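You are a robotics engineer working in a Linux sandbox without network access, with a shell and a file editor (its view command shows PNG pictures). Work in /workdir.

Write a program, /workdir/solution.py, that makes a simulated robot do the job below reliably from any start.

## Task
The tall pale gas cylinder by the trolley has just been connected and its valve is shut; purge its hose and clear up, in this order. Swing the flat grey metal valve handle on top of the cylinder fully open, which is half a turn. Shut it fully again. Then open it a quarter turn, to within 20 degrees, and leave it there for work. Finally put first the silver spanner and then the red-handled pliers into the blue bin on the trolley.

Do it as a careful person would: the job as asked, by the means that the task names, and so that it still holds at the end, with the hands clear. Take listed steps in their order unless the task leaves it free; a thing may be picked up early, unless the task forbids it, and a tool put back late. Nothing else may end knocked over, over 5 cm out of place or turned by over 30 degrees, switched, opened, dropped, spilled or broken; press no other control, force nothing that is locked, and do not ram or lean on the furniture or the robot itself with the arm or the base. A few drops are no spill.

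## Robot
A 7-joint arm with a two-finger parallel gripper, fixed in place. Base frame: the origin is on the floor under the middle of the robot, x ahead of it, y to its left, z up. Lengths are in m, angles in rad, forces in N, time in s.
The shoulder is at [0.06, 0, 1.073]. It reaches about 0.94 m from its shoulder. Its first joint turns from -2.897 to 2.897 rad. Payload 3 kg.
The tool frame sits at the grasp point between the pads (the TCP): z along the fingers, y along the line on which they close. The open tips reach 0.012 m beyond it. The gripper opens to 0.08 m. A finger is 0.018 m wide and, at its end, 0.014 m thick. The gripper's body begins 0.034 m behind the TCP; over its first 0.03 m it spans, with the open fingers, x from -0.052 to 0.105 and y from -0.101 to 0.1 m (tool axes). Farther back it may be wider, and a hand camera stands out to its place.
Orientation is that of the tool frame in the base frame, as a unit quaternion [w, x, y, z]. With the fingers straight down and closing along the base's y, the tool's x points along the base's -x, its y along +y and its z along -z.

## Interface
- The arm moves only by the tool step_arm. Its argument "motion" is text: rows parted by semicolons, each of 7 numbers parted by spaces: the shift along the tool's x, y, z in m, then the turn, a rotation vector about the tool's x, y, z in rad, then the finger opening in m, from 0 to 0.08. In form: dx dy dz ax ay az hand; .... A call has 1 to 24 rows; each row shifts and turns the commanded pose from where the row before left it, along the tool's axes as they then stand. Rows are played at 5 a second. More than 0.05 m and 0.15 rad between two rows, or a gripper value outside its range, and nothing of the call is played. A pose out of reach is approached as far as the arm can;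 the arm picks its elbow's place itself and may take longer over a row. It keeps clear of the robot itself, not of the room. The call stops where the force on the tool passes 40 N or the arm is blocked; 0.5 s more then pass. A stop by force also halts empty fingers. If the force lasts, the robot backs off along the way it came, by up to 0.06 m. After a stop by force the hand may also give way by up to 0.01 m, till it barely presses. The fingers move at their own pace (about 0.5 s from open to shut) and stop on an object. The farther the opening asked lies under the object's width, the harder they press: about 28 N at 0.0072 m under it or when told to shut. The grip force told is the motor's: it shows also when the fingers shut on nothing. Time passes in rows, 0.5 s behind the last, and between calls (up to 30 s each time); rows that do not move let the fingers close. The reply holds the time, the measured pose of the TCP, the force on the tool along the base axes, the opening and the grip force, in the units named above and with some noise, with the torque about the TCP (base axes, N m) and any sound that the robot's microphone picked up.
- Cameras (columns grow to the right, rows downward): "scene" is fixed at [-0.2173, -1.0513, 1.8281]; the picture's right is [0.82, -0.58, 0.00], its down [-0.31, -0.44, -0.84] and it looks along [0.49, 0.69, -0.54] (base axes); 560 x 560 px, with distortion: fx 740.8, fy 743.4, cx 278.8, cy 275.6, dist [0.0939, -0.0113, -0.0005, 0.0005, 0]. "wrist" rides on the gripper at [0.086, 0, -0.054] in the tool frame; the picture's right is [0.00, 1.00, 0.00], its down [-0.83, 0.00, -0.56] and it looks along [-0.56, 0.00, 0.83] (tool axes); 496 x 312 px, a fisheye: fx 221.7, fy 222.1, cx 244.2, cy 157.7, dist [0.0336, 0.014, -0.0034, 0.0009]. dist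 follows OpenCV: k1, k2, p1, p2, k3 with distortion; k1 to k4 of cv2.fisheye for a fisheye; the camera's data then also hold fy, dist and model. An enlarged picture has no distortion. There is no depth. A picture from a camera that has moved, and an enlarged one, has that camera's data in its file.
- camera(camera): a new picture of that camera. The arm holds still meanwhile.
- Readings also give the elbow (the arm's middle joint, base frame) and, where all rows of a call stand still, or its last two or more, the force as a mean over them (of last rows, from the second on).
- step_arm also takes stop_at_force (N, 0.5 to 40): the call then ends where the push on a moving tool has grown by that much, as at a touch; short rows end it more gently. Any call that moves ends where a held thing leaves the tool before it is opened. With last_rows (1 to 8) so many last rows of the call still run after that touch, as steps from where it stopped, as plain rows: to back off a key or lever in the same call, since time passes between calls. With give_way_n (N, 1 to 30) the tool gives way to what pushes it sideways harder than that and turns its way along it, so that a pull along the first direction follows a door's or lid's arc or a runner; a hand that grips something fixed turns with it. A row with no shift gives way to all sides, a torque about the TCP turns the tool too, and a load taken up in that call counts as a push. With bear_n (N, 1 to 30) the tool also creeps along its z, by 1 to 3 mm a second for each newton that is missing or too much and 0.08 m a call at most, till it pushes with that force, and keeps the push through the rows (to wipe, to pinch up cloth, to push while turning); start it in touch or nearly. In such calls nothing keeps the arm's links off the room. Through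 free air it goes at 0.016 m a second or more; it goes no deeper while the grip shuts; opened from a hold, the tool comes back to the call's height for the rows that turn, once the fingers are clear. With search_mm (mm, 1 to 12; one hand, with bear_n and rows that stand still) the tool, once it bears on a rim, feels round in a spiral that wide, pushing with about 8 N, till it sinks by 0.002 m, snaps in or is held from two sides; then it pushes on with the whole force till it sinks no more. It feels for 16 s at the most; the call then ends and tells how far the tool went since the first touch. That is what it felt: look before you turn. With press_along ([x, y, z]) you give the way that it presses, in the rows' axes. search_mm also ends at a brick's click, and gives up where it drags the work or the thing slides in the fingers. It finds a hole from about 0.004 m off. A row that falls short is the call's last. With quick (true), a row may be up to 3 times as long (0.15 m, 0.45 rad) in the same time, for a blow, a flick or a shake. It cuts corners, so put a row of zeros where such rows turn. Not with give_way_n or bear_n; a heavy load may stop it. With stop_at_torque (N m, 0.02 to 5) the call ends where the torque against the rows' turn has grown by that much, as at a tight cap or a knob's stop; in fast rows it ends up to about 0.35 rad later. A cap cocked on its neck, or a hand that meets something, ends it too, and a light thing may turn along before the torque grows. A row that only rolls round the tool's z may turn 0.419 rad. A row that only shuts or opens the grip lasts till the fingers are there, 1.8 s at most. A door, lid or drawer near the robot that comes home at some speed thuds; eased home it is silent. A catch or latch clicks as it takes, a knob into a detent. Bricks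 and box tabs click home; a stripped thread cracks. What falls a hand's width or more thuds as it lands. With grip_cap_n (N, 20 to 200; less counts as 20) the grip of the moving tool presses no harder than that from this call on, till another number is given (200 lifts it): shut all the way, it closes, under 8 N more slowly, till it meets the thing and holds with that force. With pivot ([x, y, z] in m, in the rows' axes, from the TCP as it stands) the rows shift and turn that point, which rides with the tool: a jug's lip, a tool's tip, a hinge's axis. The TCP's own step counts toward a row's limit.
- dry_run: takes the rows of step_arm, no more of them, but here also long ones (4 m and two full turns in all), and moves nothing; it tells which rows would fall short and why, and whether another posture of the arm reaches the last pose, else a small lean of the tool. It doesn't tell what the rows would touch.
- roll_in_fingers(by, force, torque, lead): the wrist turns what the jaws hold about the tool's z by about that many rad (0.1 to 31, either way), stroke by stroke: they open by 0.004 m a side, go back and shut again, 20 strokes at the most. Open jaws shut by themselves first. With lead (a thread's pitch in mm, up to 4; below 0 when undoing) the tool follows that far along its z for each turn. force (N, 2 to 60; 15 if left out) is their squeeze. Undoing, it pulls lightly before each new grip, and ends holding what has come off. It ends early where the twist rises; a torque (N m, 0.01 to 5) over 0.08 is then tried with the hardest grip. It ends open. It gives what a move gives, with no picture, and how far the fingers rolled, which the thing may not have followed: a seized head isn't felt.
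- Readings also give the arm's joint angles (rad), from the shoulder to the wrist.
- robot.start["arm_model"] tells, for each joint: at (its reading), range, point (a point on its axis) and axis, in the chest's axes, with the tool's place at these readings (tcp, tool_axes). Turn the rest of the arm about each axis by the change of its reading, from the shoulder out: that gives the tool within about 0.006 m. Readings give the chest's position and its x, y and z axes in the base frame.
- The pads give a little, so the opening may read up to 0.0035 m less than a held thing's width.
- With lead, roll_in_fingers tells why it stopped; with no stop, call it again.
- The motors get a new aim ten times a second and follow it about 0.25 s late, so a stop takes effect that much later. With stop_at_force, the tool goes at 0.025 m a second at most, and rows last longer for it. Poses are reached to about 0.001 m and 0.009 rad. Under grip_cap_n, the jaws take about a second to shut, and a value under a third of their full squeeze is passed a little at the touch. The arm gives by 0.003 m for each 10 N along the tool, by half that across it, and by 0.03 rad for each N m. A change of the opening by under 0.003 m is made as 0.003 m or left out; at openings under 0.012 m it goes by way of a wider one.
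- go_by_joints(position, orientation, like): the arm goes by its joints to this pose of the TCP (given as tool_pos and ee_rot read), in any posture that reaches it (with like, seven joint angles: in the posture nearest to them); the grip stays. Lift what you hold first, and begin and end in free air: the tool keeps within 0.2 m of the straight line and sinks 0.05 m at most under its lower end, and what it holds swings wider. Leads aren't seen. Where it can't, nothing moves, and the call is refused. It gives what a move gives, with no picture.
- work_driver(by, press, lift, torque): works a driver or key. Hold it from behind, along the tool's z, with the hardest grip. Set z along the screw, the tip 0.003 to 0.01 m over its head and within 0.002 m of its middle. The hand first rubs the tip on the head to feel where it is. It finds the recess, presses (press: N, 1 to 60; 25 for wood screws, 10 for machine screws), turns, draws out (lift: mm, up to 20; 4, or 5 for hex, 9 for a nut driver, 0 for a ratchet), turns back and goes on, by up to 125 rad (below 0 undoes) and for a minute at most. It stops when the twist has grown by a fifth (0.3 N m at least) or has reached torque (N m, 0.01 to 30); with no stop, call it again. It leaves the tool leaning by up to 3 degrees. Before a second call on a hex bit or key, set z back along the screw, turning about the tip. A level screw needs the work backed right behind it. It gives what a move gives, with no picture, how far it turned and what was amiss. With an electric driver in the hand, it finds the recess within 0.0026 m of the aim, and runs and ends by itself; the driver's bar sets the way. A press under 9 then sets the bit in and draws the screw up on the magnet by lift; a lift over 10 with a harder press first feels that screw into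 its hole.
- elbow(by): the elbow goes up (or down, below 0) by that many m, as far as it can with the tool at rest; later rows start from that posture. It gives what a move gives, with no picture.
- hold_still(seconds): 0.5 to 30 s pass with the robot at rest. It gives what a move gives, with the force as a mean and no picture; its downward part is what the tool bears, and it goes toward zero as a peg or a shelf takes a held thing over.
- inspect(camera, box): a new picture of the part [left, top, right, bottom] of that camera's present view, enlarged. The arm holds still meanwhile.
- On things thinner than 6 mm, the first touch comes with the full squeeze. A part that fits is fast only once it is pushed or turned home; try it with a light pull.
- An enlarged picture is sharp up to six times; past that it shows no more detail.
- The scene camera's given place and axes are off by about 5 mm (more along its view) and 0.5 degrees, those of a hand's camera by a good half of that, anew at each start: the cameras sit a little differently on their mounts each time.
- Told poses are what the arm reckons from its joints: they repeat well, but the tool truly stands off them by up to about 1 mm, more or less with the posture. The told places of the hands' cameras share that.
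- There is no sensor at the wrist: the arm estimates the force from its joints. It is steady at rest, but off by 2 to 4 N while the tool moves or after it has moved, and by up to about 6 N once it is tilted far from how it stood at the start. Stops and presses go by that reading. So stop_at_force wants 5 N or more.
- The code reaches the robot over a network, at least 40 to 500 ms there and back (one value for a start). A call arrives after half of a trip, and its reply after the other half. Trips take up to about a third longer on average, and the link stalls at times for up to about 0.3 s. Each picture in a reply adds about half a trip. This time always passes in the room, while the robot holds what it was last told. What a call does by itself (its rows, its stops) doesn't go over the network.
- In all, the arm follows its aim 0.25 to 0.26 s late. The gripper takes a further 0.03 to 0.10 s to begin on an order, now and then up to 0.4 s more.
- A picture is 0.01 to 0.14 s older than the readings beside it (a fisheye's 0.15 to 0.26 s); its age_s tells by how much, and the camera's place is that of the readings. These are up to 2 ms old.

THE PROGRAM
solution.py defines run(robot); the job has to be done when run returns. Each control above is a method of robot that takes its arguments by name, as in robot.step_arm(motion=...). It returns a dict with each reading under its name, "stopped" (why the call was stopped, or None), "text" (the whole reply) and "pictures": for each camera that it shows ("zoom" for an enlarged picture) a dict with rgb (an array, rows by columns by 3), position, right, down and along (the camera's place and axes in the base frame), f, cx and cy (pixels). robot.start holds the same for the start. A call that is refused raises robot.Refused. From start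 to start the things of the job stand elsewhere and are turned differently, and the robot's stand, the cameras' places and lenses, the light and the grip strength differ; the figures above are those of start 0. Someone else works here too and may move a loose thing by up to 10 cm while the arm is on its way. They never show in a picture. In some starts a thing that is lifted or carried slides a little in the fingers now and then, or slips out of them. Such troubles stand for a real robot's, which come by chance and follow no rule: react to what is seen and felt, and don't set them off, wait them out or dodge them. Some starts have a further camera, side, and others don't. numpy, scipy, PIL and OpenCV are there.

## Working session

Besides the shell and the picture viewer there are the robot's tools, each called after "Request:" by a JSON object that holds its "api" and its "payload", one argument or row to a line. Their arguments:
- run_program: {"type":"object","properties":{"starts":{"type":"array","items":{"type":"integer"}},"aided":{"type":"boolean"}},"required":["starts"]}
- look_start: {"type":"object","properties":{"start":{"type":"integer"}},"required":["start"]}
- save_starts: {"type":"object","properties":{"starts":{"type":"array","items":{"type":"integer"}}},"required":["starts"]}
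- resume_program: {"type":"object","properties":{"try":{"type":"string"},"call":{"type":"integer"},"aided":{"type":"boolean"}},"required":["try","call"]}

Start 0 reads:
t: 0.0
tool_pos: [0.1347, -0.307, 1.5299]
ee_rot: [-0.001, -0.001, 1.0, -0.001]
wrist_force: [0.0, 0.0, 0.0]
wrist_torque: [0.0, 0.0, 0.0]
grip_width: 0.0799
grasp_force: 0.0
joint angles: [-1.033, -0.173, -0.213, 0.909, -0.056, 2.398, -1.286]
elbow: [0.0579, -0.031, 1.3982]
chest position: [0.0, 0.0002, 1.0731]
chest axes: [[1.0, 0.0004, 0.0], [-0.0004, 1.0, 0.0], [0.0, 0.0, 1.0]]
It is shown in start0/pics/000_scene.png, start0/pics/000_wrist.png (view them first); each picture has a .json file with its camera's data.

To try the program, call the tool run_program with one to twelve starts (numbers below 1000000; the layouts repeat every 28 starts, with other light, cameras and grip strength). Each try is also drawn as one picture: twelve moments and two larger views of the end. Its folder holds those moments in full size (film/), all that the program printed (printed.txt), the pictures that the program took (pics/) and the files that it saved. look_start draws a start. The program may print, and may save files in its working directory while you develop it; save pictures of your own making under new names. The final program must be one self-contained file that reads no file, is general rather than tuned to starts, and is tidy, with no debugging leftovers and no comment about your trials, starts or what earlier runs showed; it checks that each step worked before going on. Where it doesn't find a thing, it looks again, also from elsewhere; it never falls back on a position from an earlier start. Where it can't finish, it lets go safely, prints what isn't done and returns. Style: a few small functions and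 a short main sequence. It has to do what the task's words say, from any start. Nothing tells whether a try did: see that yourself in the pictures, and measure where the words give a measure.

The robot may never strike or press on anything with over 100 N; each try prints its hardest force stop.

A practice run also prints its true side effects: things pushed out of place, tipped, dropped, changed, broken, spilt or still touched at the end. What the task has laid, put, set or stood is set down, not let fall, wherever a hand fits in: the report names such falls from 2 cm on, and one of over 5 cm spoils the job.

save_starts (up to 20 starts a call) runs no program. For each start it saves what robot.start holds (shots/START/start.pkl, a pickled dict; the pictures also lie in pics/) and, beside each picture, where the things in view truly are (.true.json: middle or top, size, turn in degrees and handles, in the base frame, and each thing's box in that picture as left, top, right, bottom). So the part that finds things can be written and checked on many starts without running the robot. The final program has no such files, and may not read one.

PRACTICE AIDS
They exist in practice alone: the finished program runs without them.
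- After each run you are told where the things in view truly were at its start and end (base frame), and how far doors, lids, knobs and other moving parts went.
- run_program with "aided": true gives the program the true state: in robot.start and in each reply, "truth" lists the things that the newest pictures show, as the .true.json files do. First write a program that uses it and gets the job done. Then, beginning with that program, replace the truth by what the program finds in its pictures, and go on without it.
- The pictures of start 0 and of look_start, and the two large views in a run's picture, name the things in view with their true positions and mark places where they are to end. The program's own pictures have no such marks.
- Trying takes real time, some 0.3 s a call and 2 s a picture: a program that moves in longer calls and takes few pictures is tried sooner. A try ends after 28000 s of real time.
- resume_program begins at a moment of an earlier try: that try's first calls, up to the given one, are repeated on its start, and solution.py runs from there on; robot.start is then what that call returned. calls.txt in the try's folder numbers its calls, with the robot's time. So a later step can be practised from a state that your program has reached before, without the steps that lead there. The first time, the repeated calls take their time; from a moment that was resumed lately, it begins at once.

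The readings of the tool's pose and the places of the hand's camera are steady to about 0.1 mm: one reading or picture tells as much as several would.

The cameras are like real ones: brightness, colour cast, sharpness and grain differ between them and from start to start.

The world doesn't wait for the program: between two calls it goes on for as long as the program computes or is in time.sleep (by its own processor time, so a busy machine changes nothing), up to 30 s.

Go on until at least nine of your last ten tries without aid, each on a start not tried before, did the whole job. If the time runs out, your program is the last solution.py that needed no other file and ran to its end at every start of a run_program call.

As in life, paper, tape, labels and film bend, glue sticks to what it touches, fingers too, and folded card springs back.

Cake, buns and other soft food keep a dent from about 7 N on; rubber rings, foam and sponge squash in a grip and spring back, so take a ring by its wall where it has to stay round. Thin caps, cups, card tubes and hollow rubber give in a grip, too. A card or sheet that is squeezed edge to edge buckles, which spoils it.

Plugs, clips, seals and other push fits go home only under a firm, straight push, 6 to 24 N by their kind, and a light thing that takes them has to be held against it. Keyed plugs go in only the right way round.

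```bash
cd /workdir; ls -laR . | head -50; cat start0/pics/*.json; nproc; free -g; python3 -c "import cv2, scipy, numpy; print(cv2.__version__, scipy.__version__, numpy.__version__)"; pip list 2>/dev/null
```

```text
.:
total 16
drwxr-xr-x  4 agent agent 4096 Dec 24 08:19 .
drwxr-xr-x 22 root  root  4096 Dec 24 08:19 ..
drwxr-xr-x  2 agent agent 4096 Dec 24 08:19 pics
drwxr-xr-x  3 agent agent 4096 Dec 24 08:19 start0

./pics:
total 8
drwxr-xr-x 2 agent agent 4096 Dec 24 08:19 .
drwxr-xr-x 4 agent agent 4096 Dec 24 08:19 ..

./start0:
total 12
drwxr-xr-x 3 agent agent 4096 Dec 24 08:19 .
drwxr-xr-x 4 agent agent 4096 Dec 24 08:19 ..
drwxr-xr-x 2 agent agent 4096 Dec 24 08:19 pics

./start0/pics:
total 668
drwxr-xr-x 2 agent agent   4096 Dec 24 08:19 .
drwxr-xr-x 3 agent agent   4096 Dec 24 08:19 ..
-rw-r--r-- 1 agent agent    279 Jan  1  1970 000_scene.json
-rw-r--r-- 1 agent agent 445021 Jan  1  1970 000_scene.png
-rw-r--r-- 1 agent agent    272 Jan  1  1970 000_wrist.json
-rw-r--r-- 1 agent agent 218029 Jan  1  1970 000_wrist.png
{"position": [-0.2173, -1.0513, 1.8281], "right": [0.8165, -0.5774, 0.0], "down": [-0.3104, -0.4389, -0.8432], "along": [0.4868, 0.6885, -0.5376], "f": 740.8, "cx": 278.8, "cy": 275.6, "fy": 743.4, "dist": [0.0939, -0.0113, -0.0005, 0.0005, 0], "model": "radial", "age_s": 0.031}{"position": [0.0488, -0.3078, 1.584], "right": [-0.0015, 1.0, -0.0026], "down": [0.8278, 0.0027, 0.5611], "along": [0.5611, -0.0013, -0.8278], "f": 221.7, "cx": 244.2, "cy": 157.7, "fy": 222.1, "dist": [0.0336, 0.014, -0.0034, 0.0009], "model": "fisheye", "age_s": 0.236}2
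               total        used        free      shared  buff/cache   available
Mem:               3           0           3           0           0           3
Swap:              0           0           0
4.12.0 1.16.1 2.3.5
```

View /workdir/start0/pics/000_scene.png

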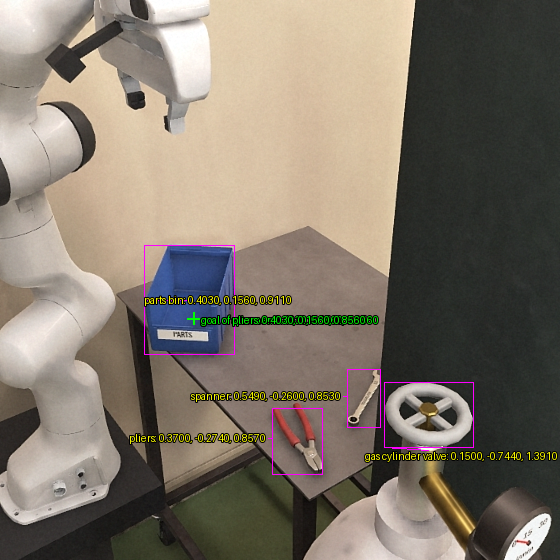

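View /workdir/start0/pics/000_wrist.png

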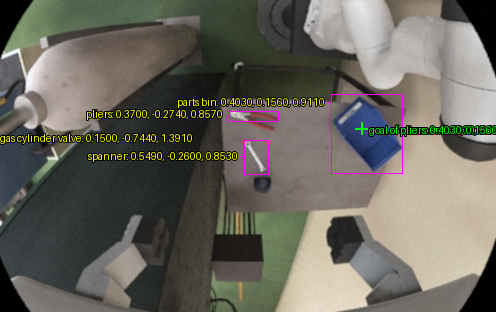

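Request:
{"api": "save_starts", "payload": {
  "starts": [0,1,2,3,4,5,6,7,8,9,10,11,12,13,14,15,16,17,18,19]
}}

```text
shots/0: start.pkl, pics/000_scene.true.json, pics/000_wrist.true.json
shots/1: start.pkl, pics/000_scene.true.json, pics/000_wrist.true.json, pics/000_side.true.json
shots/2: start.pkl, pics/000_scene.true.json, pics/000_wrist.true.json, pics/000_side.true.json
shots/3: start.pkl, pics/000_scene.true.json, pics/000_wrist.true.json
shots/4: start.pkl, pics/000_scene.true.json, pics/000_wrist.true.json, pics/000_side.true.json
shots/5: start.pkl, pics/000_scene.true.json, pics/000_wrist.true.json, pics/000_side.true.json
shots/6: start.pkl, pics/000_scene.true.json, pics/000_wrist.true.json, pics/000_side.true.json
shots/7: start.pkl, pics/000_scene.true.json, pics/000_wrist.true.json, pics/000_side.true.json
shots/8: start.pkl, pics/000_scene.true.json, pics/000_wrist.true.json
shots/9: start.pkl, pics/000_scene.true.json, pics/000_wrist.true.json, pics/000_side.true.json
shots/10: start.pkl, pics/000_scene.true.json, pics/000_wrist.true.json, pics/000_side.true.json
shots/11: start.pkl, pics/000_scene.true.json, pics/000_wrist.true.json, pics/000_side.true.json
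shots/12: start.pkl, pics/000_scene.true.json, pics/000_wrist.true.json, pics/000_side.true.json
shots/13: start.pkl, pics/000_scene.true.json, pics/000_wrist.true.json, pics/000_side.true.json
shots/14: start.pkl, pics/000_scene.true.json, pics/000_wrist.true.json, pics/000_side.true.json
shots/15: start.pkl, pics/000_scene.true.json, pics/000_wrist.true.json, pics/000_side.true.json
shots/16: start.pkl, pics/000_scene.true.json, pics/000_wrist.true.json, pics/000_side.true.json
shots/17: start.pkl, pics/000_scene.true.json, pics/000_wrist.true.json, pics/000_side.true.json
shots/18: start.pkl, pics/000_scene.true.json, pics/000_wrist.true.json, pics/000_side.true.json
shots/19: start.pkl, pics/000_scene.true.json, pics/000_wrist.true.json, pics/000_side.true.json
```

```bash
cd /workdir; ls -R shots | head -40; cat shots/0/pics/*.true.json; python3 -c "
import pickle
d=pickle.load(open('shots/0/start.pkl','rb'))
for k,v in d.items():
    if k!='pictures': print(k,':',v)
for k,v in d['pictures'].items():
    print(k,{a:b for a,b in v.items() if a!='rgb'})
"
```

```text
shots:
0
1
10
11
12
13
14
15
16
17
18
19
2
3
4
5
6
7
8
9

shots/0:
pics
start.pkl

shots/0/pics:
000_scene.json
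000_scene.png
000_scene.true.json
000_wrist.json
000_wrist.png
000_wrist.true.json

shots/1:
pics
start.pkl

shots/1/pics:
000_scene.json
{"time_s": 0.0, "things": [{"name": "gas cylinder valve", "centre": [0.15, -0.744, 1.391], "handles": [[0.15, -0.744, 1.392]], "moves": "turns", "axis": [0.0, 0.0, 1.0], "pivot": [0.15, -0.744, 1.39], "now": 0.0, "shut_open": [0.0, 180.0], "box": [384, 382, 473, 447]}, {"name": "spanner", "centre": [0.549, -0.26, 0.853], "size": [0.174, 0.03, 0.009], "yaw": 29.0, "tilt": 1, "foot_top_z": [0.847, 0.858], "handles": [[0.55, -0.26, 0.853]], "box": [347, 369, 380, 427]}, {"name": "parts bin", "centre": [0.403, 0.156, 0.911], "size": [0.15, 0.235, 0.125], "yaw": -40.0, "tilt": 0, "foot_top_z": [0.849, 0.974], "handles": [[0.329, 0.069, 0.914]], "box": [144, 245, 234, 354]}, {"name": "pliers", "centre": [0.37, -0.274, 0.857], "size": [0.173, 0.04, 0.016], "yaw": -107.0, "tilt": 1, "foot_top_z": [0.847, 0.866], "handles": [[0.388, -0.237, 0.856]], "box": [272, 408, 322, 474]}]}{"time_s": 0.0, "things": [{"name": "gas cylinder valve", "centre": [0.15, -0.744, 1.391], "handles": [[0.15, -0.744, 1.392]], "moves": "turns", "axis": [0.0, 0.0, 1.0], "pivot": [0.15, -0.744, 1.39], "now": 0.0, "shut_open": [0.0, 180.0], "box": [-23, 119, -1, 161]}, {"name": "spanner", "centre": [0.549, -0.26, 0.853], "size": [0.174, 0.03, 0.009], "yaw": 29.0, "tilt": 1, "foot_top_z": [0.847, 0.858], "handles": [[0.55, -0.26, 0.853]], "box": [244, 140, 268, 174]}, {"name": "parts bin", "centre": [0.403, 0.156, 0.911], "size": [0.15, 0.235, 0.125], "yaw": -40.0, "tilt": 0, "foot_top_z": [0.849, 0.974], "handles": [[0.329, 0.069, 0.914]], "box": [331, 94, 402, 173]}, {"name": "pliers", "centre": [0.37, -0.274, 0.857], "size": [0.173, 0.04, 0.016], "yaw": -107.0, "tilt":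 1, "foot_top_z": [0.847, 0.866], "handles": [[0.388, -0.237, 0.856]], "box": [229, 111, 278, 121]}]}stopped : None
text : t: 0.0
tool_pos: [0.1347, -0.307, 1.5299]
ee_rot: [-0.001, -0.001, 1.0, -0.001]
wrist_force: [0.0, 0.0, 0.0]
wrist_torque: [0.0, 0.0, 0.0]
grip_width: 0.0799
grasp_force: 0.0
joint angles: [-1.033, -0.173, -0.213, 0.909, -0.056, 2.398, -1.286]
elbow: [0.0579, -0.031, 1.3982]
chest position: [0.0, 0.0002, 1.0731]
chest axes: [[1.0, 0.0004, 0.0], [-0.0004, 1.0, 0.0], [0.0, 0.0, 1.0]]
t : 0.0
tool_pos : [0.1347, -0.307, 1.5299]
ee_rot : [-0.001, -0.001, 1.0, -0.001]
wrist_force : [0.0, 0.0, 0.0]
wrist_torque : [0.0, 0.0, 0.0]
grip_width : 0.0799
grasp_force : 0.0
joint angles : [-1.033, -0.173, -0.213, 0.909, -0.056, 2.398, -1.286]
elbow : [0.0579, -0.031, 1.3982]
chest position : [0.0, 0.0002, 1.0731]
chest axes : [[1.0, 0.0004, 0.0], [-0.0004, 1.0, 0.0], [0.0, 0.0, 1.0]]
arm_model : {'at': [-1.03376, -0.17226, -0.21276, 0.90967, -0.05603, 2.39791, -1.28561], 'range': [[-2.86234, 2.86234], [-1.72788, 1.72788], [-2.86234, 2.86234], [0.10472, 3.03687], [-2.86234, 2.86234], [-0.57596, 3.12414], [-3.64774, 2.07694]], 'point': [[0.06, 0.0, 0.0], [0.06, 0.0, 0.0], [0.0323, 0.0466, 0.3113], [0.058, -0.0306, 0.3251], [0.1101, -0.2224, 0.6639], [0.1101, -0.2224, 0.6639], [0.1348, -0.3071, 0.557]], 'axis': [[0.0, 0.0, 1.0], [0.8593, 0.5115, 0.0], [-0.0877, 0.1473, 0.9852], [0.9463, 0.3212, 0.0362], [0.1917, -0.6479, 0.7372], [0.9594, 0.282, -0.0017], [-0.0011, -0.0021, -1.0]], 'slides': [False, False, False, False, False, False, False], 'tcp': [0.1347, -0.3073, 0.457], 'tool_axes': [[-1.0, -0.0007, 0.0011], [-0.0007, 1.0, -0.0021], [-0.0011, -0.0021, -1.0]]}
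scene {'position': array([-0.2173, -1.0513,  1.8281]), 'right': array([ 0.8165, -0.5774,  0.    ]), 'down': array([-0.3104, -0.4389, -0.8432]), 'along': array([ 0.4868,  0.6885, -0.5376]), 'f': 740.8, 'cx': 278.8, 'cy': 275.6, 'fy': 743.4, 'dist': array([ 0.0939, -0.0113, -0.0005,  0.0005,  0.    ]), 'model': 'radial', 'age_s': 0.031}
wrist {'position': array([ 0.0488, -0.3078,  1.584 ]), 'right': array([-0.0015,  1.    , -0.0026]), 'down': array([0.8278, 0.0027, 0.5611]), 'along': array([ 0.5611, -0.0013, -0.8278]), 'f': 221.7, 'cx': 244.2, 'cy': 157.7, 'fy': 222.1, 'dist': array([ 0.0336,  0.014 , -0.0034,  0.0009]), 'model': 'fisheye', 'age_s': 0.236}
```

Request:
{"api": "save_starts", "payload": {
  "starts": [20,21,22,23,24,25,26,27,28,29,30,31,32,33,34,35,36,37,38,39]
}}

```text
shots/20: start.pkl, pics/000_scene.true.json, pics/000_wrist.true.json, pics/000_side.true.json
shots/21: start.pkl, pics/000_scene.true.json, pics/000_wrist.true.json, pics/000_side.true.json
shots/22: start.pkl, pics/000_scene.true.json, pics/000_wrist.true.json, pics/000_side.true.json
shots/23: start.pkl, pics/000_scene.true.json, pics/000_wrist.true.json, pics/000_side.true.json
shots/24: start.pkl, pics/000_scene.true.json, pics/000_wrist.true.json, pics/000_side.true.json
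shots/25: start.pkl, pics/000_scene.true.json, pics/000_wrist.true.json, pics/000_side.true.json
shots/26: start.pkl, pics/000_scene.true.json, pics/000_wrist.true.json, pics/000_side.true.json
shots/27: start.pkl, pics/000_scene.true.json, pics/000_wrist.true.json, pics/000_side.true.json
shots/28: start.pkl, pics/000_scene.true.json, pics/000_wrist.true.json, pics/000_side.true.json
shots/29: start.pkl, pics/000_scene.true.json, pics/000_wrist.true.json, pics/000_side.true.json
shots/30: start.pkl, pics/000_scene.true.json, pics/000_wrist.true.json
shots/31: start.pkl, pics/000_scene.true.json, pics/000_wrist.true.json, pics/000_side.true.json
shots/32: start.pkl, pics/000_scene.true.json, pics/000_wrist.true.json, pics/000_side.true.json
shots/33: start.pkl, pics/000_scene.true.json, pics/000_wrist.true.json, pics/000_side.true.json
shots/34: start.pkl, pics/000_scene.true.json, pics/000_wrist.true.json, pics/000_side.true.json
shots/35: start.pkl, pics/000_scene.true.json, pics/000_wrist.true.json, pics/000_side.true.json
shots/36: start.pkl, pics/000_scene.true.json, pics/000_wrist.true.json
shots/37: start.pkl, pics/000_scene.true.json, pics/000_wrist.true.json, pics/000_side.true.json
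shots/38: start.pkl, pics/000_scene.true.json, pics/000_wrist.true.json, pics/000_side.true.json
shots/39: start.pkl, pics/000_scene.true.json, pics/000_wrist.true.json, pics/000_side.true.json
```

```bash
cd /workdir; mkdir -p dev; cat > dev/mont.py <<'E'
import pickle, cv2, numpy as np, json, sys, os
def load(s): return pickle.load(open(f'/workdir/shots/{s}/start.pkl','rb'))
def truth(s):
    T={}
    for c in ('scene','wrist','side'):
        p=f'/workdir/shots/{s}/pics/000_{c}.true.json'
        if os.path.exists(p):
            for t in json.load(open(p))['things']:
                T.setdefault(t['name'],t).setdefault('cams',[]).append(c)
    return T
def montage(ims,cols,labels=None):
    h=max(i.shape[0] for i in ims); w=max(i.shape[1] for i in ims)
    rows=(len(ims)+cols-1)//cols
    M=np.zeros((rows*h,cols*w,3),np.uint8)
    for k,i in enumerate(ims):
        if i.ndim==2: i=np.dstack([i]*3)
        i=np.ascontiguousarray(i).copy()
        if labels: 
            cv2.putText(i,str(labels[k]),(4,18),0,0.6,(0,0,0),3); cv2.putText(i,str(labels[k]),(4,18),0,0.6,(255,255,0),1)
        M[k//cols*h:k//cols*h+i.shape[0],k%cols*w:k%cols*w+i.shape[1]]=i
    return M
def save(n,im): cv2.imwrite(n,im[...,::-1])
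if __name__=='__main__':
    for s in range(40):
        d=load(s);T=truth(s)
        print(s,'tool',d['tool_pos'],'chest',d['chest position'],'scene',d['pictures']['scene']['position'], 'side',d['pictures'].get('side',{}).get('position'))
        for n,t in T.items(): print('    ',n,t['centre'],t.get('size'),t.get('yaw'),t.get('foot_top_z'),t.get('shut_open'),t.get('axis'),t['cams'])
    for a in range(0,28,12):
        ss=list(range(a,min(a+12,36)))
        save(f'dev/scene{a}.png',montage([load(s)['pictures']['scene']['rgb'] for s in ss],4,ss))
E
python3 dev/mont.py
```

```text
0 tool [0.1347, -0.307, 1.5299] chest [0.0, 0.0002, 1.0731] scene [-0.2173 -1.0513  1.8281] side None
     gas cylinder valve [0.15, -0.744, 1.391] None None None [0.0, 180.0] [0.0, 0.0, 1.0] ['scene', 'wrist']
     spanner [0.549, -0.26, 0.853] [0.174, 0.03, 0.009] 29.0 [0.847, 0.858] None None ['scene', 'wrist']
     parts bin [0.403, 0.156, 0.911] [0.15, 0.235, 0.125] -40.0 [0.849, 0.974] None None ['scene', 'wrist']
     pliers [0.37, -0.274, 0.857] [0.173, 0.04, 0.016] -107.0 [0.847, 0.866] None None ['scene', 'wrist']
1 tool [0.2896, -0.1705, 1.5301] chest [0.0, 0.0002, 1.073] scene [ 0.4367 -0.194   2.3171] side [-0.1469 -1.136   1.9223]
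     gas cylinder valve [0.1, -0.844, 1.391] None None None [0.0, 180.0] [0.0, 0.0, 1.0] ['scene', 'wrist', 'side']
     spanner [0.574, -0.401, 0.853] [0.174, 0.03, 0.009] -59.0 [0.847, 0.858] None None ['scene', 'wrist', 'side']
     parts bin [0.536, -0.096, 0.911] [0.15, 0.235, 0.125] -4.0 [0.849, 0.974] None None ['scene', 'wrist', 'side']
     pliers [0.386, -0.329, 0.857] [0.173, 0.04, 0.016] -58.0 [0.847, 0.866] None None ['scene', 'wrist', 'side']
2 tool [0.3061, 0.1383, 1.5299] chest [0.0001, -0.0001, 1.0729] scene [ 0.4934 -0.8627  1.8901] side [ 0.5963 -1.487   2.2929]
     gas cylinder valve [0.526, -0.385, 1.391] None None None [0.0, 180.0] [0.0, 0.0, 1.0] ['scene', 'wrist', 'side']
     spanner [0.446, 0.378, 0.853] [0.174, 0.03, 0.009] 137.0 [0.847, 0.858] None None ['scene', 'wrist', 'side']
     parts bin [0.301, 0.596, 0.911] [0.15, 0.235, 0.125] 106.0 [0.849, 0.974] None None ['scene', 'wrist', 'side']
     pliers [0.436, 0.274, 0.857] [0.173, 0.04, 0.016] 140.0 [0.847, 0.866] None None ['scene', 'wrist', 'side']
3 tool [0.0103, 0.3352, 1.5293] chest [-0.0001, 0.0002, 1.0729] scene [ 1.1657 -0.2824  1.6555] side None
     gas cylinder valve [0.794, 0.1, 1.391] None None None [0.0, 180.0] [0.0, 0.0, 1.0] ['scene', 'wrist']
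     spanner [0.306, 0.463, 0.853] [0.174, 0.03, 0.009] 173.0 [0.847, 0.858] None None ['scene', 'wrist']
     parts bin [0.083, 0.692, 0.911] [0.15, 0.235, 0.125] 62.0 [0.849, 0.974] None None ['scene', 'wrist']
     pliers [0.045, 0.319, 0.857] [0.173, 0.04, 0.016] 50.0 [0.847, 0.866] None None ['scene', 'wrist']
4 tool [0.0189, 0.3352, 1.5297] chest [0.0001, 0.0001, 1.073] scene [9.6050e-01 1.0000e-04 2.1125e+00] side [-0.0528  0.7638  2.1126]
     gas cylinder valve [0.894, 0.25, 1.391] None None None [0.0, 180.0] [0.0, 0.0, 1.0] ['scene', 'wrist', 'side']
     spanner [0.42, 0.49, 0.853] [0.174, 0.03, 0.009] -143.0 [0.847, 0.858] None None ['scene', 'wrist', 'side']
     parts bin [0.19, 0.572, 0.911] [0.15, 0.235, 0.125] 64.0 [0.849, 0.974] None None ['scene', 'wrist', 'side']
     pliers [0.349, 0.356, 0.857] [0.173, 0.04, 0.016] -180.0 [0.847, 0.866] None None ['scene', 'wrist', 'side']
5 tool [0.3356, 0.0206, 1.5298] chest [0.0001, -0.0001, 1.073] scene [0.5405 0.8373 1.9646] side [ 0.7611 -0.7588  1.9645]
     gas cylinder valve [0.703, -0.42, 1.391] None None None [0.0, 180.0] [0.0, 0.0, 1.0] ['scene', 'wrist', 'side']
     spanner [0.43, 0.088, 0.853] [0.174, 0.03, 0.009] -130.0 [0.847, 0.858] None None ['scene', 'wrist', 'side']
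     parts bin [0.429, 0.401, 0.911] [0.15, 0.235, 0.125] -76.0 [0.849, 0.974] None None ['scene', 'wrist', 'side']
     pliers [0.622, 0.169, 0.857] [0.173, 0.04, 0.016] 121.0 [0.847, 0.866] None None ['scene', 'wrist', 'side']
6 tool [0.2173, -0.2558, 1.5298] chest [-0.0003, 0.0, 1.073] scene [ 0.0516 -1.0737  2.0596] side [ 0.5782 -0.037   2.2862]
     gas cylinder valve [0.15, -0.844, 1.391] None None None [0.0, 180.0] [0.0, 0.0, 1.0] ['scene', 'wrist', 'side']
     spanner [0.475, -0.349, 0.853] [0.174, 0.03, 0.009] 63.0 [0.847, 0.858] None None ['scene', 'wrist', 'side']
     parts bin [0.474, -0.014, 0.911] [0.15, 0.235, 0.125] -133.0 [0.849, 0.974] None None ['scene', 'wrist', 'side']
     pliers [0.36, -0.39, 0.857] [0.173, 0.04, 0.016] 99.0 [0.847, 0.866] None None ['scene', 'wrist', 'side']
7 tool [0.32, 0.1018, 1.53] chest [0.0001, -0.0, 1.073] scene [ 0.6991 -0.5947  2.1147] side [0.3365 0.7339 2.115 ]
     gas cylinder valve [0.632, -0.42, 1.391] None None None [0.0, 180.0] [0.0, 0.0, 1.0] ['scene', 'wrist', 'side']
     spanner [0.406, 0.131, 0.853] [0.174, 0.03, 0.009] -80.0 [0.847, 0.858] None None ['scene', 'wrist', 'side']
     parts bin [0.306, 0.457, 0.911] [0.15, 0.235, 0.125] 14.0 [0.849, 0.974] None None ['scene', 'wrist', 'side']
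     pliers [0.484, 0.231, 0.857] [0.173, 0.04, 0.016] 156.0 [0.847, 0.866] None None ['scene', 'wrist', 'side']
8 tool [0.2575, 0.2149, 1.5298] chest [0.0, -0.0001, 1.0729] scene [ 0.4368 -0.6268  2.1879] side None
     gas cylinder valve [0.632, -0.42, 1.391] None None None [0.0, 180.0] [0.0, 0.0, 1.0] ['scene', 'wrist']
     spanner [0.704, 0.257, 0.853] [0.174, 0.03, 0.009] -29.0 [0.847, 0.858] None None ['scene', 'wrist']
     parts bin [0.412, 0.64, 0.911] [0.15, 0.235, 0.125] -109.0 [0.849, 0.974] None None ['scene', 'wrist']
     pliers [0.313, 0.344, 0.857] [0.173, 0.04, 0.016] 101.0 [0.847, 0.866] None None ['scene', 'wrist']
9 tool [0.2131, 0.2599, 1.5295] chest [0.0001, 0.0, 1.073] scene [ 0.3672 -0.3807  2.2925] side [ 0.7867 -0.7178  1.9663]
     gas cylinder valve [0.632, -0.42, 1.391] None None None [0.0, 180.0] [0.0, 0.0, 1.0] ['scene', 'wrist', 'side']
     spanner [0.573, 0.247, 0.853] [0.174, 0.03, 0.009] -27.0 [0.847, 0.858] None None ['scene', 'wrist', 'side']
     parts bin [0.252, 0.45, 0.911] [0.15, 0.235, 0.125] 17.0 [0.849, 0.974] None None ['scene', 'wrist', 'side']
     pliers [0.505, 0.114, 0.857] [0.173, 0.04, 0.016] 56.0 [0.847, 0.866] None None ['scene', 'wrist', 'side']
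10 tool [0.3227, 0.0924, 1.5302] chest [-0.0, -0.0002, 1.0729] scene [ 0.5803 -1.0752  2.2475] side [ 0.6588 -1.0324  1.6098]
     gas cylinder valve [0.632, -0.491, 1.391] None None None [0.0, 180.0] [0.0, 0.0, 1.0] ['scene', 'wrist', 'side']
     spanner [0.491, -0.004, 0.853] [0.174, 0.03, 0.009] -45.0 [0.847, 0.858] None None ['scene', 'wrist', 'side']
     parts bin [0.385, 0.477, 0.911] [0.15, 0.235, 0.125] -50.0 [0.849, 0.974] None None ['scene', 'wrist', 'side']
     pliers [0.441, 0.139, 0.857] [0.173, 0.04, 0.016] 49.0 [0.847, 0.866] None None ['scene', 'wrist', 'side']
11 tool [0.2182, 0.256, 1.5292] chest [-0.0, -0.0, 1.0731] scene [ 0.5938 -0.7388  2.0808] side [ 0.2182 -0.2781  2.3184]
     gas cylinder valve [0.668, -0.456, 1.391] None None None [0.0, 180.0] [0.0, 0.0, 1.0] ['scene', 'wrist', 'side']
     spanner [0.651, 0.245, 0.853] [0.174, 0.03, 0.009] -14.0 [0.847, 0.858] None None ['scene', 'wrist', 'side']
     parts bin [0.499, 0.537, 0.911] [0.15, 0.235, 0.125] 65.0 [0.849, 0.974] None None ['scene', 'wrist', 'side']
     pliers [0.412, 0.339, 0.857] [0.173, 0.04, 0.016] 119.0 [0.847, 0.866] None None ['scene', 'wrist', 'side']
12 tool [0.3072, 0.1351, 1.5297] chest [0.0001, 0.0001, 1.0731] scene [ 1.025  -0.9273  2.1947] side [0.5658 0.4507 2.2974]
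     gas cylinder valve [0.703, -0.42, 1.391] None None None [0.0, 180.0] [0.0, 0.0, 1.0] ['scene', 'wrist', 'side']
     spanner [0.566, 0.044, 0.853] [0.174, 0.03, 0.009] 152.0 [0.847, 0.858] None None ['scene', 'wrist', 'side']
     parts bin [0.258, 0.445, 0.911] [0.15, 0.235, 0.125] 158.0 [0.849, 0.974] None None ['scene', 'wrist', 'side']
     pliers [0.38, 0.108, 0.857] [0.173, 0.04, 0.016] -142.0 [0.847, 0.866] None None ['scene', 'wrist', 'side']
13 tool [0.3005, 0.1499, 1.5293] chest [-0.0001, 0.0001, 1.073] scene [0.4721 0.7038 2.0752] side [ 0.5744 -0.9641  2.312 ]
     gas cylinder valve [0.668, -0.456, 1.391] None None None [0.0, 180.0] [0.0, 0.0, 1.0] ['scene', 'wrist', 'side']
     spanner [0.703, 0.218, 0.853] [0.174, 0.03, 0.009] 133.0 [0.847, 0.858] None None ['scene', 'wrist', 'side']
     parts bin [0.534, 0.424, 0.911] [0.15, 0.235, 0.125] 28.0 [0.849, 0.974] None None ['scene', 'wrist', 'side']
     pliers [0.53, 0.082, 0.857] [0.173, 0.04, 0.016] 126.0 [0.847, 0.866] None None ['scene', 'wrist', 'side']
14 tool [0.1832, 0.2812, 1.5298] chest [-0.0001, 0.0001, 1.0729] scene [0.4079 0.8196 2.0908] side [ 0.0851 -0.247   2.3096]
     gas cylinder valve [0.597, -0.456, 1.391] None None None [0.0, 180.0] [0.0, 0.0, 1.0] ['scene', 'wrist', 'side']
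     spanner [0.619, 0.175, 0.853] [0.174, 0.03, 0.009] 82.0 [0.847, 0.858] None None ['scene', 'wrist', 'side']
     parts bin [0.339, 0.536, 0.911] [0.15, 0.235, 0.125] -25.0 [0.849, 0.974] None None ['scene', 'wrist', 'side']
     pliers [0.478, 0.231, 0.857] [0.173, 0.04, 0.016] 44.0 [0.847, 0.866] None None ['scene', 'wrist', 'side']
15 tool [0.2809, 0.184, 1.5295] chest [0.0001, -0.0002, 1.073] scene [ 0.3892 -0.5837  2.2072] side [ 0.8743 -0.9773  2.1906]
     gas cylinder valve [0.632, -0.42, 1.391] None None None [0.0, 180.0] [0.0, 0.0, 1.0] ['scene', 'wrist', 'side']
     spanner [0.461, 0.137, 0.853] [0.174, 0.03, 0.009] -40.0 [0.847, 0.858] None None ['scene', 'wrist', 'side']
     parts bin [0.21, 0.549, 0.911] [0.15, 0.235, 0.125] -164.0 [0.849, 0.974] None None ['scene', 'wrist', 'side']
     pliers [0.375, 0.031, 0.857] [0.173, 0.04, 0.016] 109.0 [0.847, 0.866] None None ['scene', 'wrist', 'side']
16 tool [0.2985, -0.1532, 1.5302] chest [0.0001, -0.0, 1.073] scene [0.3833 0.6746 2.1018] side [ 0.9101 -0.4996  2.1014]
     gas cylinder valve [0.703, -0.42, 1.391] None None None [0.0, 180.0] [0.0, 0.0, 1.0] ['scene', 'wrist', 'side']
     spanner [0.594, 0.069, 0.853] [0.174, 0.03, 0.009] -18.0 [0.847, 0.858] None None ['scene', 'wrist', 'side']
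     parts bin [0.244, 0.274, 0.911] [0.15, 0.235, 0.125] -2.0 [0.849, 0.974] None None ['scene', 'wrist', 'side']
     pliers [0.435, -0.006, 0.857] [0.173, 0.04, 0.016] -37.0 [0.847, 0.866] None None ['scene', 'wrist', 'side']
17 tool [0.3316, -0.0533, 1.5298] chest [0.0, -0.0001, 1.073] scene [ 0.3732 -0.2701  2.3213] side [ 0.67   -0.8839  1.8533]
     gas cylinder valve [0.668, -0.456, 1.391] None None None [0.0, 180.0] [0.0, 0.0, 1.0] ['scene', 'wrist', 'side']
     spanner [0.687, 0.159, 0.853] [0.174, 0.03, 0.009] -65.0 [0.847, 0.858] None None ['scene', 'wrist', 'side']
     parts bin [0.477, 0.496, 0.911] [0.15, 0.235, 0.125] -3.0 [0.849, 0.974] None None ['scene', 'wrist', 'side']
     pliers [0.451, 0.136, 0.857] [0.173, 0.04, 0.016] -60.0 [0.847, 0.866] None None ['scene', 'wrist', 'side']
18 tool [0.3011, -0.1481, 1.53] chest [-0.0001, -0.0, 1.073] scene [0.5044 0.723  2.0784] side [ 0.6033 -0.7134  2.0781]
     gas cylinder valve [0.703, -0.42, 1.391] None None None [0.0, 180.0] [0.0, 0.0, 1.0] ['scene', 'wrist', 'side']
     spanner [0.591, 0.187, 0.853] [0.174, 0.03, 0.009] -52.0 [0.847, 0.858] None None ['scene', 'wrist', 'side']
     parts bin [0.285, 0.383, 0.911] [0.15, 0.235, 0.125] -155.0 [0.849, 0.974] None None ['scene', 'wrist', 'side']
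     pliers [0.474, 0.115, 0.857] [0.173, 0.04, 0.016] -39.0 [0.847, 0.866] None None ['scene', 'wrist', 'side']
19 tool [0.2838, 0.1795, 1.53] chest [-0.0, -0.0001, 1.0729] scene [ 0.6895 -0.879   1.8403] side [ 0.8    -1.5134  2.2246]
     gas cylinder valve [0.703, -0.42, 1.391] None None None [0.0, 180.0] [0.0, 0.0, 1.0] ['scene', 'wrist', 'side']
     spanner [0.629, 0.307, 0.853] [0.174, 0.03, 0.009] -68.0 [0.847, 0.858] None None ['scene', 'wrist', 'side']
     parts bin [0.489, 0.551, 0.911] [0.15, 0.235, 0.125] 160.0 [0.849, 0.974] None None ['scene', 'wrist', 'side']
     pliers [0.551, 0.198, 0.857] [0.173, 0.04, 0.016] 135.0 [0.847, 0.866] None None ['scene', 'wrist', 'side']
20 tool [0.3157, -0.1144, 1.5296] chest [-0.0, -0.0001, 1.0729] scene [0.4175 0.7248 2.0475] side [ 0.686  -0.7343  2.0472]
     gas cylinder valve [0.668, -0.456, 1.391] None None None [0.0, 180.0] [0.0, 0.0, 1.0] ['scene', 'wrist', 'side']
     spanner [0.53, 0.15, 0.853] [0.174, 0.03, 0.009] 9.0 [0.847, 0.858] None None ['scene', 'wrist', 'side']
     parts bin [0.338, 0.356, 0.911] [0.15, 0.235, 0.125] 48.0 [0.849, 0.974] None None ['scene', 'wrist', 'side']
     pliers [0.505, -0.051, 0.857] [0.173, 0.04, 0.016] -60.0 [0.847, 0.866] None None ['scene', 'wrist', 'side']
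21 tool [0.2931, 0.164, 1.5297] chest [0.0002, -0.0001, 1.073] scene [0.5208 0.8262 2.0605] side [ 0.3075 -0.589   2.154 ]
     gas cylinder valve [0.668, -0.456, 1.391] None None None [0.0, 180.0] [0.0, 0.0, 1.0] ['scene', 'wrist', 'side']
     spanner [0.693, 0.219, 0.853] [0.174, 0.03, 0.009] -42.0 [0.847, 0.858] None None ['scene', 'wrist', 'side']
     parts bin [0.571, 0.503, 0.911] [0.15, 0.235, 0.125] -27.0 [0.849, 0.974] None None ['scene', 'wrist', 'side']
     pliers [0.519, 0.129, 0.857] [0.173, 0.04, 0.016] -53.0 [0.847, 0.866] None None ['scene', 'wrist', 'side']
22 tool [0.2314, -0.2433, 1.5298] chest [-0.0, 0.0001, 1.0731] scene [0.3701 0.0511 2.2689] side [ 0.1429 -0.7919  2.2686]
     gas cylinder valve [0.1, -0.844, 1.391] None None None [0.0, 180.0] [0.0, 0.0, 1.0] ['scene', 'wrist', 'side']
     spanner [0.292, -0.39, 0.853] [0.174, 0.03, 0.009] 62.0 [0.847, 0.858] None None ['scene', 'wrist', 'side']
     parts bin [0.62, -0.119, 0.911] [0.15, 0.235, 0.125] 68.0 [0.849, 0.974] None None ['scene', 'wrist', 'side']
     pliers [0.44, -0.371, 0.857] [0.173, 0.04, 0.016] 88.0 [0.847, 0.866] None None ['scene', 'wrist', 'side']
23 tool [0.3338, -0.0363, 1.5295] chest [0.0001, -0.0001, 1.073] scene [0.2659 0.7451 1.9958] side [ 0.5702 -0.7639  2.0093]
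     gas cylinder valve [0.526, -0.456, 1.391] None None None [0.0, 180.0] [0.0, 0.0, 1.0] ['scene', 'wrist', 'side']
     spanner [0.373, 0.228, 0.853] [0.174, 0.03, 0.009] 163.0 [0.847, 0.858] None None ['scene', 'wrist', 'side']
     parts bin [0.161, 0.325, 0.911] [0.15, 0.235, 0.125] -134.0 [0.849, 0.974] None None ['scene', 'wrist', 'side']
     pliers [0.368, 0.092, 0.857] [0.173, 0.04, 0.016] 134.0 [0.847, 0.866] None None ['scene', 'wrist', 'side']
24 tool [0.3304, -0.0615, 1.5301] chest [-0.0001, -0.0, 1.0728] scene [ 0.069  -1.1962  1.9328] side [ 0.1444 -0.6084  2.3351]
     gas cylinder valve [0.15, -0.844, 1.391] None None None [0.0, 180.0] [0.0, 0.0, 1.0] ['scene', 'wrist', 'side']
     spanner [0.493, -0.187, 0.853] [0.174, 0.03, 0.009] 47.0 [0.847, 0.858] None None ['scene', 'wrist', 'side']
     parts bin [0.48, 0.041, 0.911] [0.15, 0.235, 0.125] 123.0 [0.849, 0.974] None None ['scene', 'wrist', 'side']
     pliers [0.464, -0.363, 0.857] [0.173, 0.04, 0.016] 4.0 [0.847, 0.866] None None ['scene', 'wrist', 'side']
25 tool [-0.0213, 0.3346, 1.5297] chest [-0.0001, 0.0, 1.0729] scene [1.2821 0.3991 1.8095] side [0.2122 0.5365 2.3235]
     gas cylinder valve [0.844, 0.2, 1.391] None None None [0.0, 180.0] [0.0, 0.0, 1.0] ['scene', 'wrist', 'side']
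     spanner [0.384, 0.361, 0.853] [0.174, 0.03, 0.009] -4.0 [0.847, 0.858] None None ['scene', 'wrist', 'side']
     parts bin [-0.006, 0.414, 0.911] [0.15, 0.235, 0.125] 78.0 [0.849, 0.974] None None ['scene', 'wrist', 'side']
     pliers [0.205, 0.346, 0.857] [0.173, 0.04, 0.016] -121.0 [0.847, 0.866] None None ['scene', 'wrist', 'side']
26 tool [0.3287, 0.0719, 1.5297] chest [-0.0, 0.0001, 1.0731] scene [ 0.6247 -0.6239  2.111 ] side [0.4212 0.7528 2.0153]
     gas cylinder valve [0.703, -0.42, 1.391] None None None [0.0, 180.0] [0.0, 0.0, 1.0] ['scene', 'wrist', 'side']
     spanner [0.65, 0.192, 0.853] [0.174, 0.03, 0.009] 155.0 [0.847, 0.858] None None ['scene', 'wrist', 'side']
     parts bin [0.532, 0.421, 0.911] [0.15, 0.235, 0.125] -121.0 [0.849, 0.974] None None ['scene', 'wrist', 'side']
     pliers [0.534, 0.182, 0.857] [0.173, 0.04, 0.016] 135.0 [0.847, 0.866] None None ['scene', 'wrist', 'side']
27 tool [0.3343, -0.0322, 1.5291] chest [0.0001, -0.0, 1.0728] scene [0.8633 0.1545 2.0622] side [-0.0994 -0.3937  2.2824]
     gas cylinder valve [0.1, -0.844, 1.391] None None None [0.0, 180.0] [0.0, 0.0, 1.0] ['scene', 'wrist', 'side']
     spanner [0.605, -0.424, 0.853] [0.174, 0.03, 0.009] -111.0 [0.847, 0.858] None None ['scene', 'wrist', 'side']
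     parts bin [0.609, -0.074, 0.911] [0.15, 0.235, 0.125] -30.0 [0.849, 0.974] None None ['scene', 'wrist', 'side']
     pliers [0.444, -0.359, 0.857] [0.173, 0.04, 0.016] 91.0 [0.847, 0.866] None None ['scene', 'wrist', 'side']
28 tool [0.293, -0.1642, 1.5294] chest [-0.0001, -0.0001, 1.0732] scene [-0.0268 -1.1699  2.3447] side [-0.2145 -1.7396  2.2395]
     gas cylinder valve [0.15, -0.744, 1.391] None None None [0.0, 180.0] [0.0, 0.0, 1.0] ['scene', 'wrist', 'side']
     spanner [0.549, -0.26, 0.853] [0.174, 0.03, 0.009] 29.0 [0.847, 0.858] None None ['scene', 'wrist', 'side']
     parts bin [0.403, 0.156, 0.911] [0.15, 0.235, 0.125] -40.0 [0.849, 0.974] None None ['scene', 'wrist', 'side']
     pliers [0.369, -0.274, 0.857] [0.173, 0.04, 0.016] -107.0 [0.847, 0.866] None None ['scene', 'wrist', 'side']
29 tool [0.2815, -0.1833, 1.5301] chest [-0.0001, -0.0, 1.0731] scene [ 0.4764 -0.3133  2.325 ] side [-0.1743 -1.134   1.9063]
     gas cylinder valve [0.1, -0.844, 1.391] None None None [0.0, 180.0] [0.0, 0.0, 1.0] ['scene', 'wrist', 'side']
     spanner [0.574, -0.401, 0.853] [0.174, 0.03, 0.009] -59.0 [0.847, 0.858] None None ['scene', 'wrist', 'side']
     parts bin [0.536, -0.096, 0.911] [0.15, 0.235, 0.125] -4.0 [0.849, 0.974] None None ['scene', 'wrist', 'side']
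     pliers [0.386, -0.329, 0.857] [0.173, 0.04, 0.016] -58.0 [0.847, 0.866] None None ['scene', 'wrist', 'side']
30 tool [0.3234, 0.09, 1.5297] chest [0.0, 0.0, 1.0731] scene [0.334  0.7885 2.2176] side None
     gas cylinder valve [0.526, -0.385, 1.391] None None None [0.0, 180.0] [0.0, 0.0, 1.0] ['scene', 'wrist']
     spanner [0.446, 0.378, 0.853] [0.174, 0.03, 0.009] 137.0 [0.847, 0.858] None None ['scene', 'wrist']
     parts bin [0.301, 0.596, 0.911] [0.15, 0.235, 0.125] 105.0 [0.849, 0.974] None None ['scene', 'wrist']
     pliers [0.436, 0.274, 0.857] [0.173, 0.04, 0.016] 140.0 [0.847, 0.866] None None ['scene', 'wrist']
31 tool [0.2364, 0.2385, 1.5296] chest [-0.0001, -0.0, 1.073] scene [ 1.0373 -0.3678  2.3238] side [-0.0398  0.5084  2.2849]
     gas cylinder valve [0.794, 0.1, 1.391] None None None [0.0, 180.0] [0.0, 0.0, 1.0] ['scene', 'wrist', 'side']
     spanner [0.306, 0.463, 0.853] [0.174, 0.03, 0.009] 173.0 [0.847, 0.858] None None ['scene', 'wrist', 'side']
     parts bin [0.083, 0.692, 0.911] [0.15, 0.235, 0.125] 62.0 [0.849, 0.974] None None ['scene', 'wrist', 'side']
     pliers [0.044, 0.319, 0.857] [0.173, 0.04, 0.016] 50.0 [0.847, 0.866] None None ['scene', 'wrist', 'side']
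32 tool [0.0913, 0.323, 1.53] chest [-0.0001, 0.0003, 1.0729] scene [1.3173 0.2946 1.8728] side [0.0598 0.8641 2.1213]
     gas cylinder valve [0.894, 0.25, 1.391] None None None [0.0, 180.0] [0.0, 0.0, 1.0] ['scene', 'wrist', 'side']
     spanner [0.42, 0.49, 0.853] [0.174, 0.03, 0.009] -143.0 [0.847, 0.858] None None ['scene', 'wrist', 'side']
     parts bin [0.19, 0.572, 0.911] [0.15, 0.235, 0.125] 64.0 [0.849, 0.974] None None ['scene', 'wrist', 'side']
     pliers [0.349, 0.356, 0.857] [0.173, 0.04, 0.016] -180.0 [0.847, 0.866] None None ['scene', 'wrist', 'side']
33 tool [0.2103, 0.2621, 1.5296] chest [-0.0001, -0.0001, 1.0731] scene [ 0.5549 -0.6306  2.1246] side [0.4299 0.6652 2.1248]
     gas cylinder valve [0.703, -0.42, 1.391] None None None [0.0, 180.0] [0.0, 0.0, 1.0] ['scene', 'wrist', 'side']
     spanner [0.43, 0.088, 0.853] [0.174, 0.03, 0.009] -130.0 [0.847, 0.858] None None ['scene', 'wrist', 'side']
     parts bin [0.429, 0.401, 0.911] [0.15, 0.235, 0.125] -76.0 [0.849, 0.974] None None ['scene', 'wrist', 'side']
     pliers [0.622, 0.169, 0.857] [0.173, 0.04, 0.016] 121.0 [0.847, 0.866] None None ['scene', 'wrist', 'side']
34 tool [0.2512, -0.2234, 1.5299] chest [-0.0, 0.0001, 1.073] scene [-0.0226 -1.0315  2.0714] side [0.841  0.173  2.0717]
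     gas cylinder valve [0.15, -0.844, 1.391] None None None [0.0, 180.0] [0.0, 0.0, 1.0] ['scene', 'wrist', 'side']
     spanner [0.475, -0.349, 0.853] [0.174, 0.03, 0.009] 63.0 [0.847, 0.858] None None ['scene', 'wrist', 'side']
     parts bin [0.474, -0.014, 0.911] [0.15, 0.235, 0.125] -133.0 [0.849, 0.974] None None ['scene', 'wrist', 'side']
     pliers [0.36, -0.39, 0.857] [0.173, 0.04, 0.016] 99.0 [0.847, 0.866] None None ['scene', 'wrist', 'side']
35 tool [0.3107, 0.1265, 1.5298] chest [0.0001, 0.0001, 1.073] scene [0.4777 0.8838 1.9617] side [ 0.5959 -0.6835  2.0754]
     gas cylinder valve [0.632, -0.42, 1.391] None None None [0.0, 180.0] [0.0, 0.0, 1.0] ['scene', 'wrist', 'side']
     spanner [0.406, 0.131, 0.853] [0.174, 0.03, 0.009] -80.0 [0.847, 0.858] None None ['scene', 'wrist', 'side']
     parts bin [0.306, 0.457, 0.911] [0.15, 0.235, 0.125] 14.0 [0.849, 0.974] None None ['scene', 'wrist', 'side']
     pliers [0.484, 0.231, 0.857] [0.173, 0.04, 0.016] 156.0 [0.847, 0.866] None None ['scene', 'wrist', 'side']
36 tool [0.1109, 0.3168, 1.5296] chest [0.0, -0.0001, 1.0732] scene [0.399  0.6478 1.6378] side None
     gas cylinder valve [0.632, -0.42, 1.391] None None None [0.0, 180.0] [0.0, 0.0, 1.0] ['scene', 'wrist']
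     spanner [0.704, 0.257, 0.853] [0.174, 0.03, 0.009] -29.0 [0.847, 0.858] None None ['scene', 'wrist']
     parts bin [0.412, 0.64, 0.911] [0.15, 0.235, 0.125] -109.0 [0.849, 0.974] None None ['scene', 'wrist']
     pliers [0.313, 0.344, 0.857] [0.173, 0.04, 0.016] 101.0 [0.847, 0.866] None None ['scene', 'wrist']
37 tool [0.3355, -0.0204, 1.5295] chest [-0.0, 0.0, 1.0729] scene [0.4565 0.7763 2.0822] side [ 0.5555 -0.6958  2.0819]
     gas cylinder valve [0.632, -0.42, 1.391] None None None [0.0, 180.0] [0.0, 0.0, 1.0] ['scene', 'wrist', 'side']
     spanner [0.573, 0.247, 0.853] [0.174, 0.03, 0.009] -27.0 [0.847, 0.858] None None ['scene', 'wrist', 'side']
     parts bin [0.252, 0.45, 0.911] [0.15, 0.235, 0.125] 17.0 [0.849, 0.974] None None ['scene', 'wrist', 'side']
     pliers [0.505, 0.114, 0.857] [0.173, 0.04, 0.016] 56.0 [0.847, 0.866] None None ['scene', 'wrist', 'side']
38 tool [0.31, -0.1305, 1.5297] chest [-0.0, -0.0, 1.0731] scene [ 0.6348 -0.9389  1.8264] side [ 0.7548 -1.4962  2.3272]
     gas cylinder valve [0.632, -0.491, 1.391] None None None [0.0, 180.0] [0.0, 0.0, 1.0] ['scene', 'wrist', 'side']
     spanner [0.491, -0.004, 0.853] [0.174, 0.03, 0.009] -45.0 [0.847, 0.858] None None ['scene', 'wrist', 'side']
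     parts bin [0.385, 0.477, 0.911] [0.15, 0.235, 0.125] -50.0 [0.849, 0.974] None None ['scene', 'wrist', 'side']
     pliers [0.441, 0.139, 0.857] [0.173, 0.04, 0.016] 49.0 [0.847, 0.866] None None ['scene', 'wrist', 'side']
39 tool [0.2702, 0.1994, 1.53] chest [-0.0001, -0.0001, 1.0729] scene [0.5403 0.7735 2.1385] side [ 0.7282 -0.6421  2.1383]
     gas cylinder valve [0.668, -0.456, 1.391] None None None [0.0, 180.0] [0.0, 0.0, 1.0] ['scene', 'wrist', 'side']
     spanner [0.651, 0.245, 0.853] [0.174, 0.03, 0.009] -14.0 [0.847, 0.858] None None ['scene', 'wrist', 'side']
     parts bin [0.499, 0.537, 0.911] [0.15, 0.235, 0.125] 65.0 [0.849, 0.974] None None ['scene', 'wrist', 'side']
     pliers [0.412, 0.339, 0.857] [0.173, 0.04, 0.016] 119.0 [0.847, 0.866] None None ['scene', 'wrist', 'side']
```

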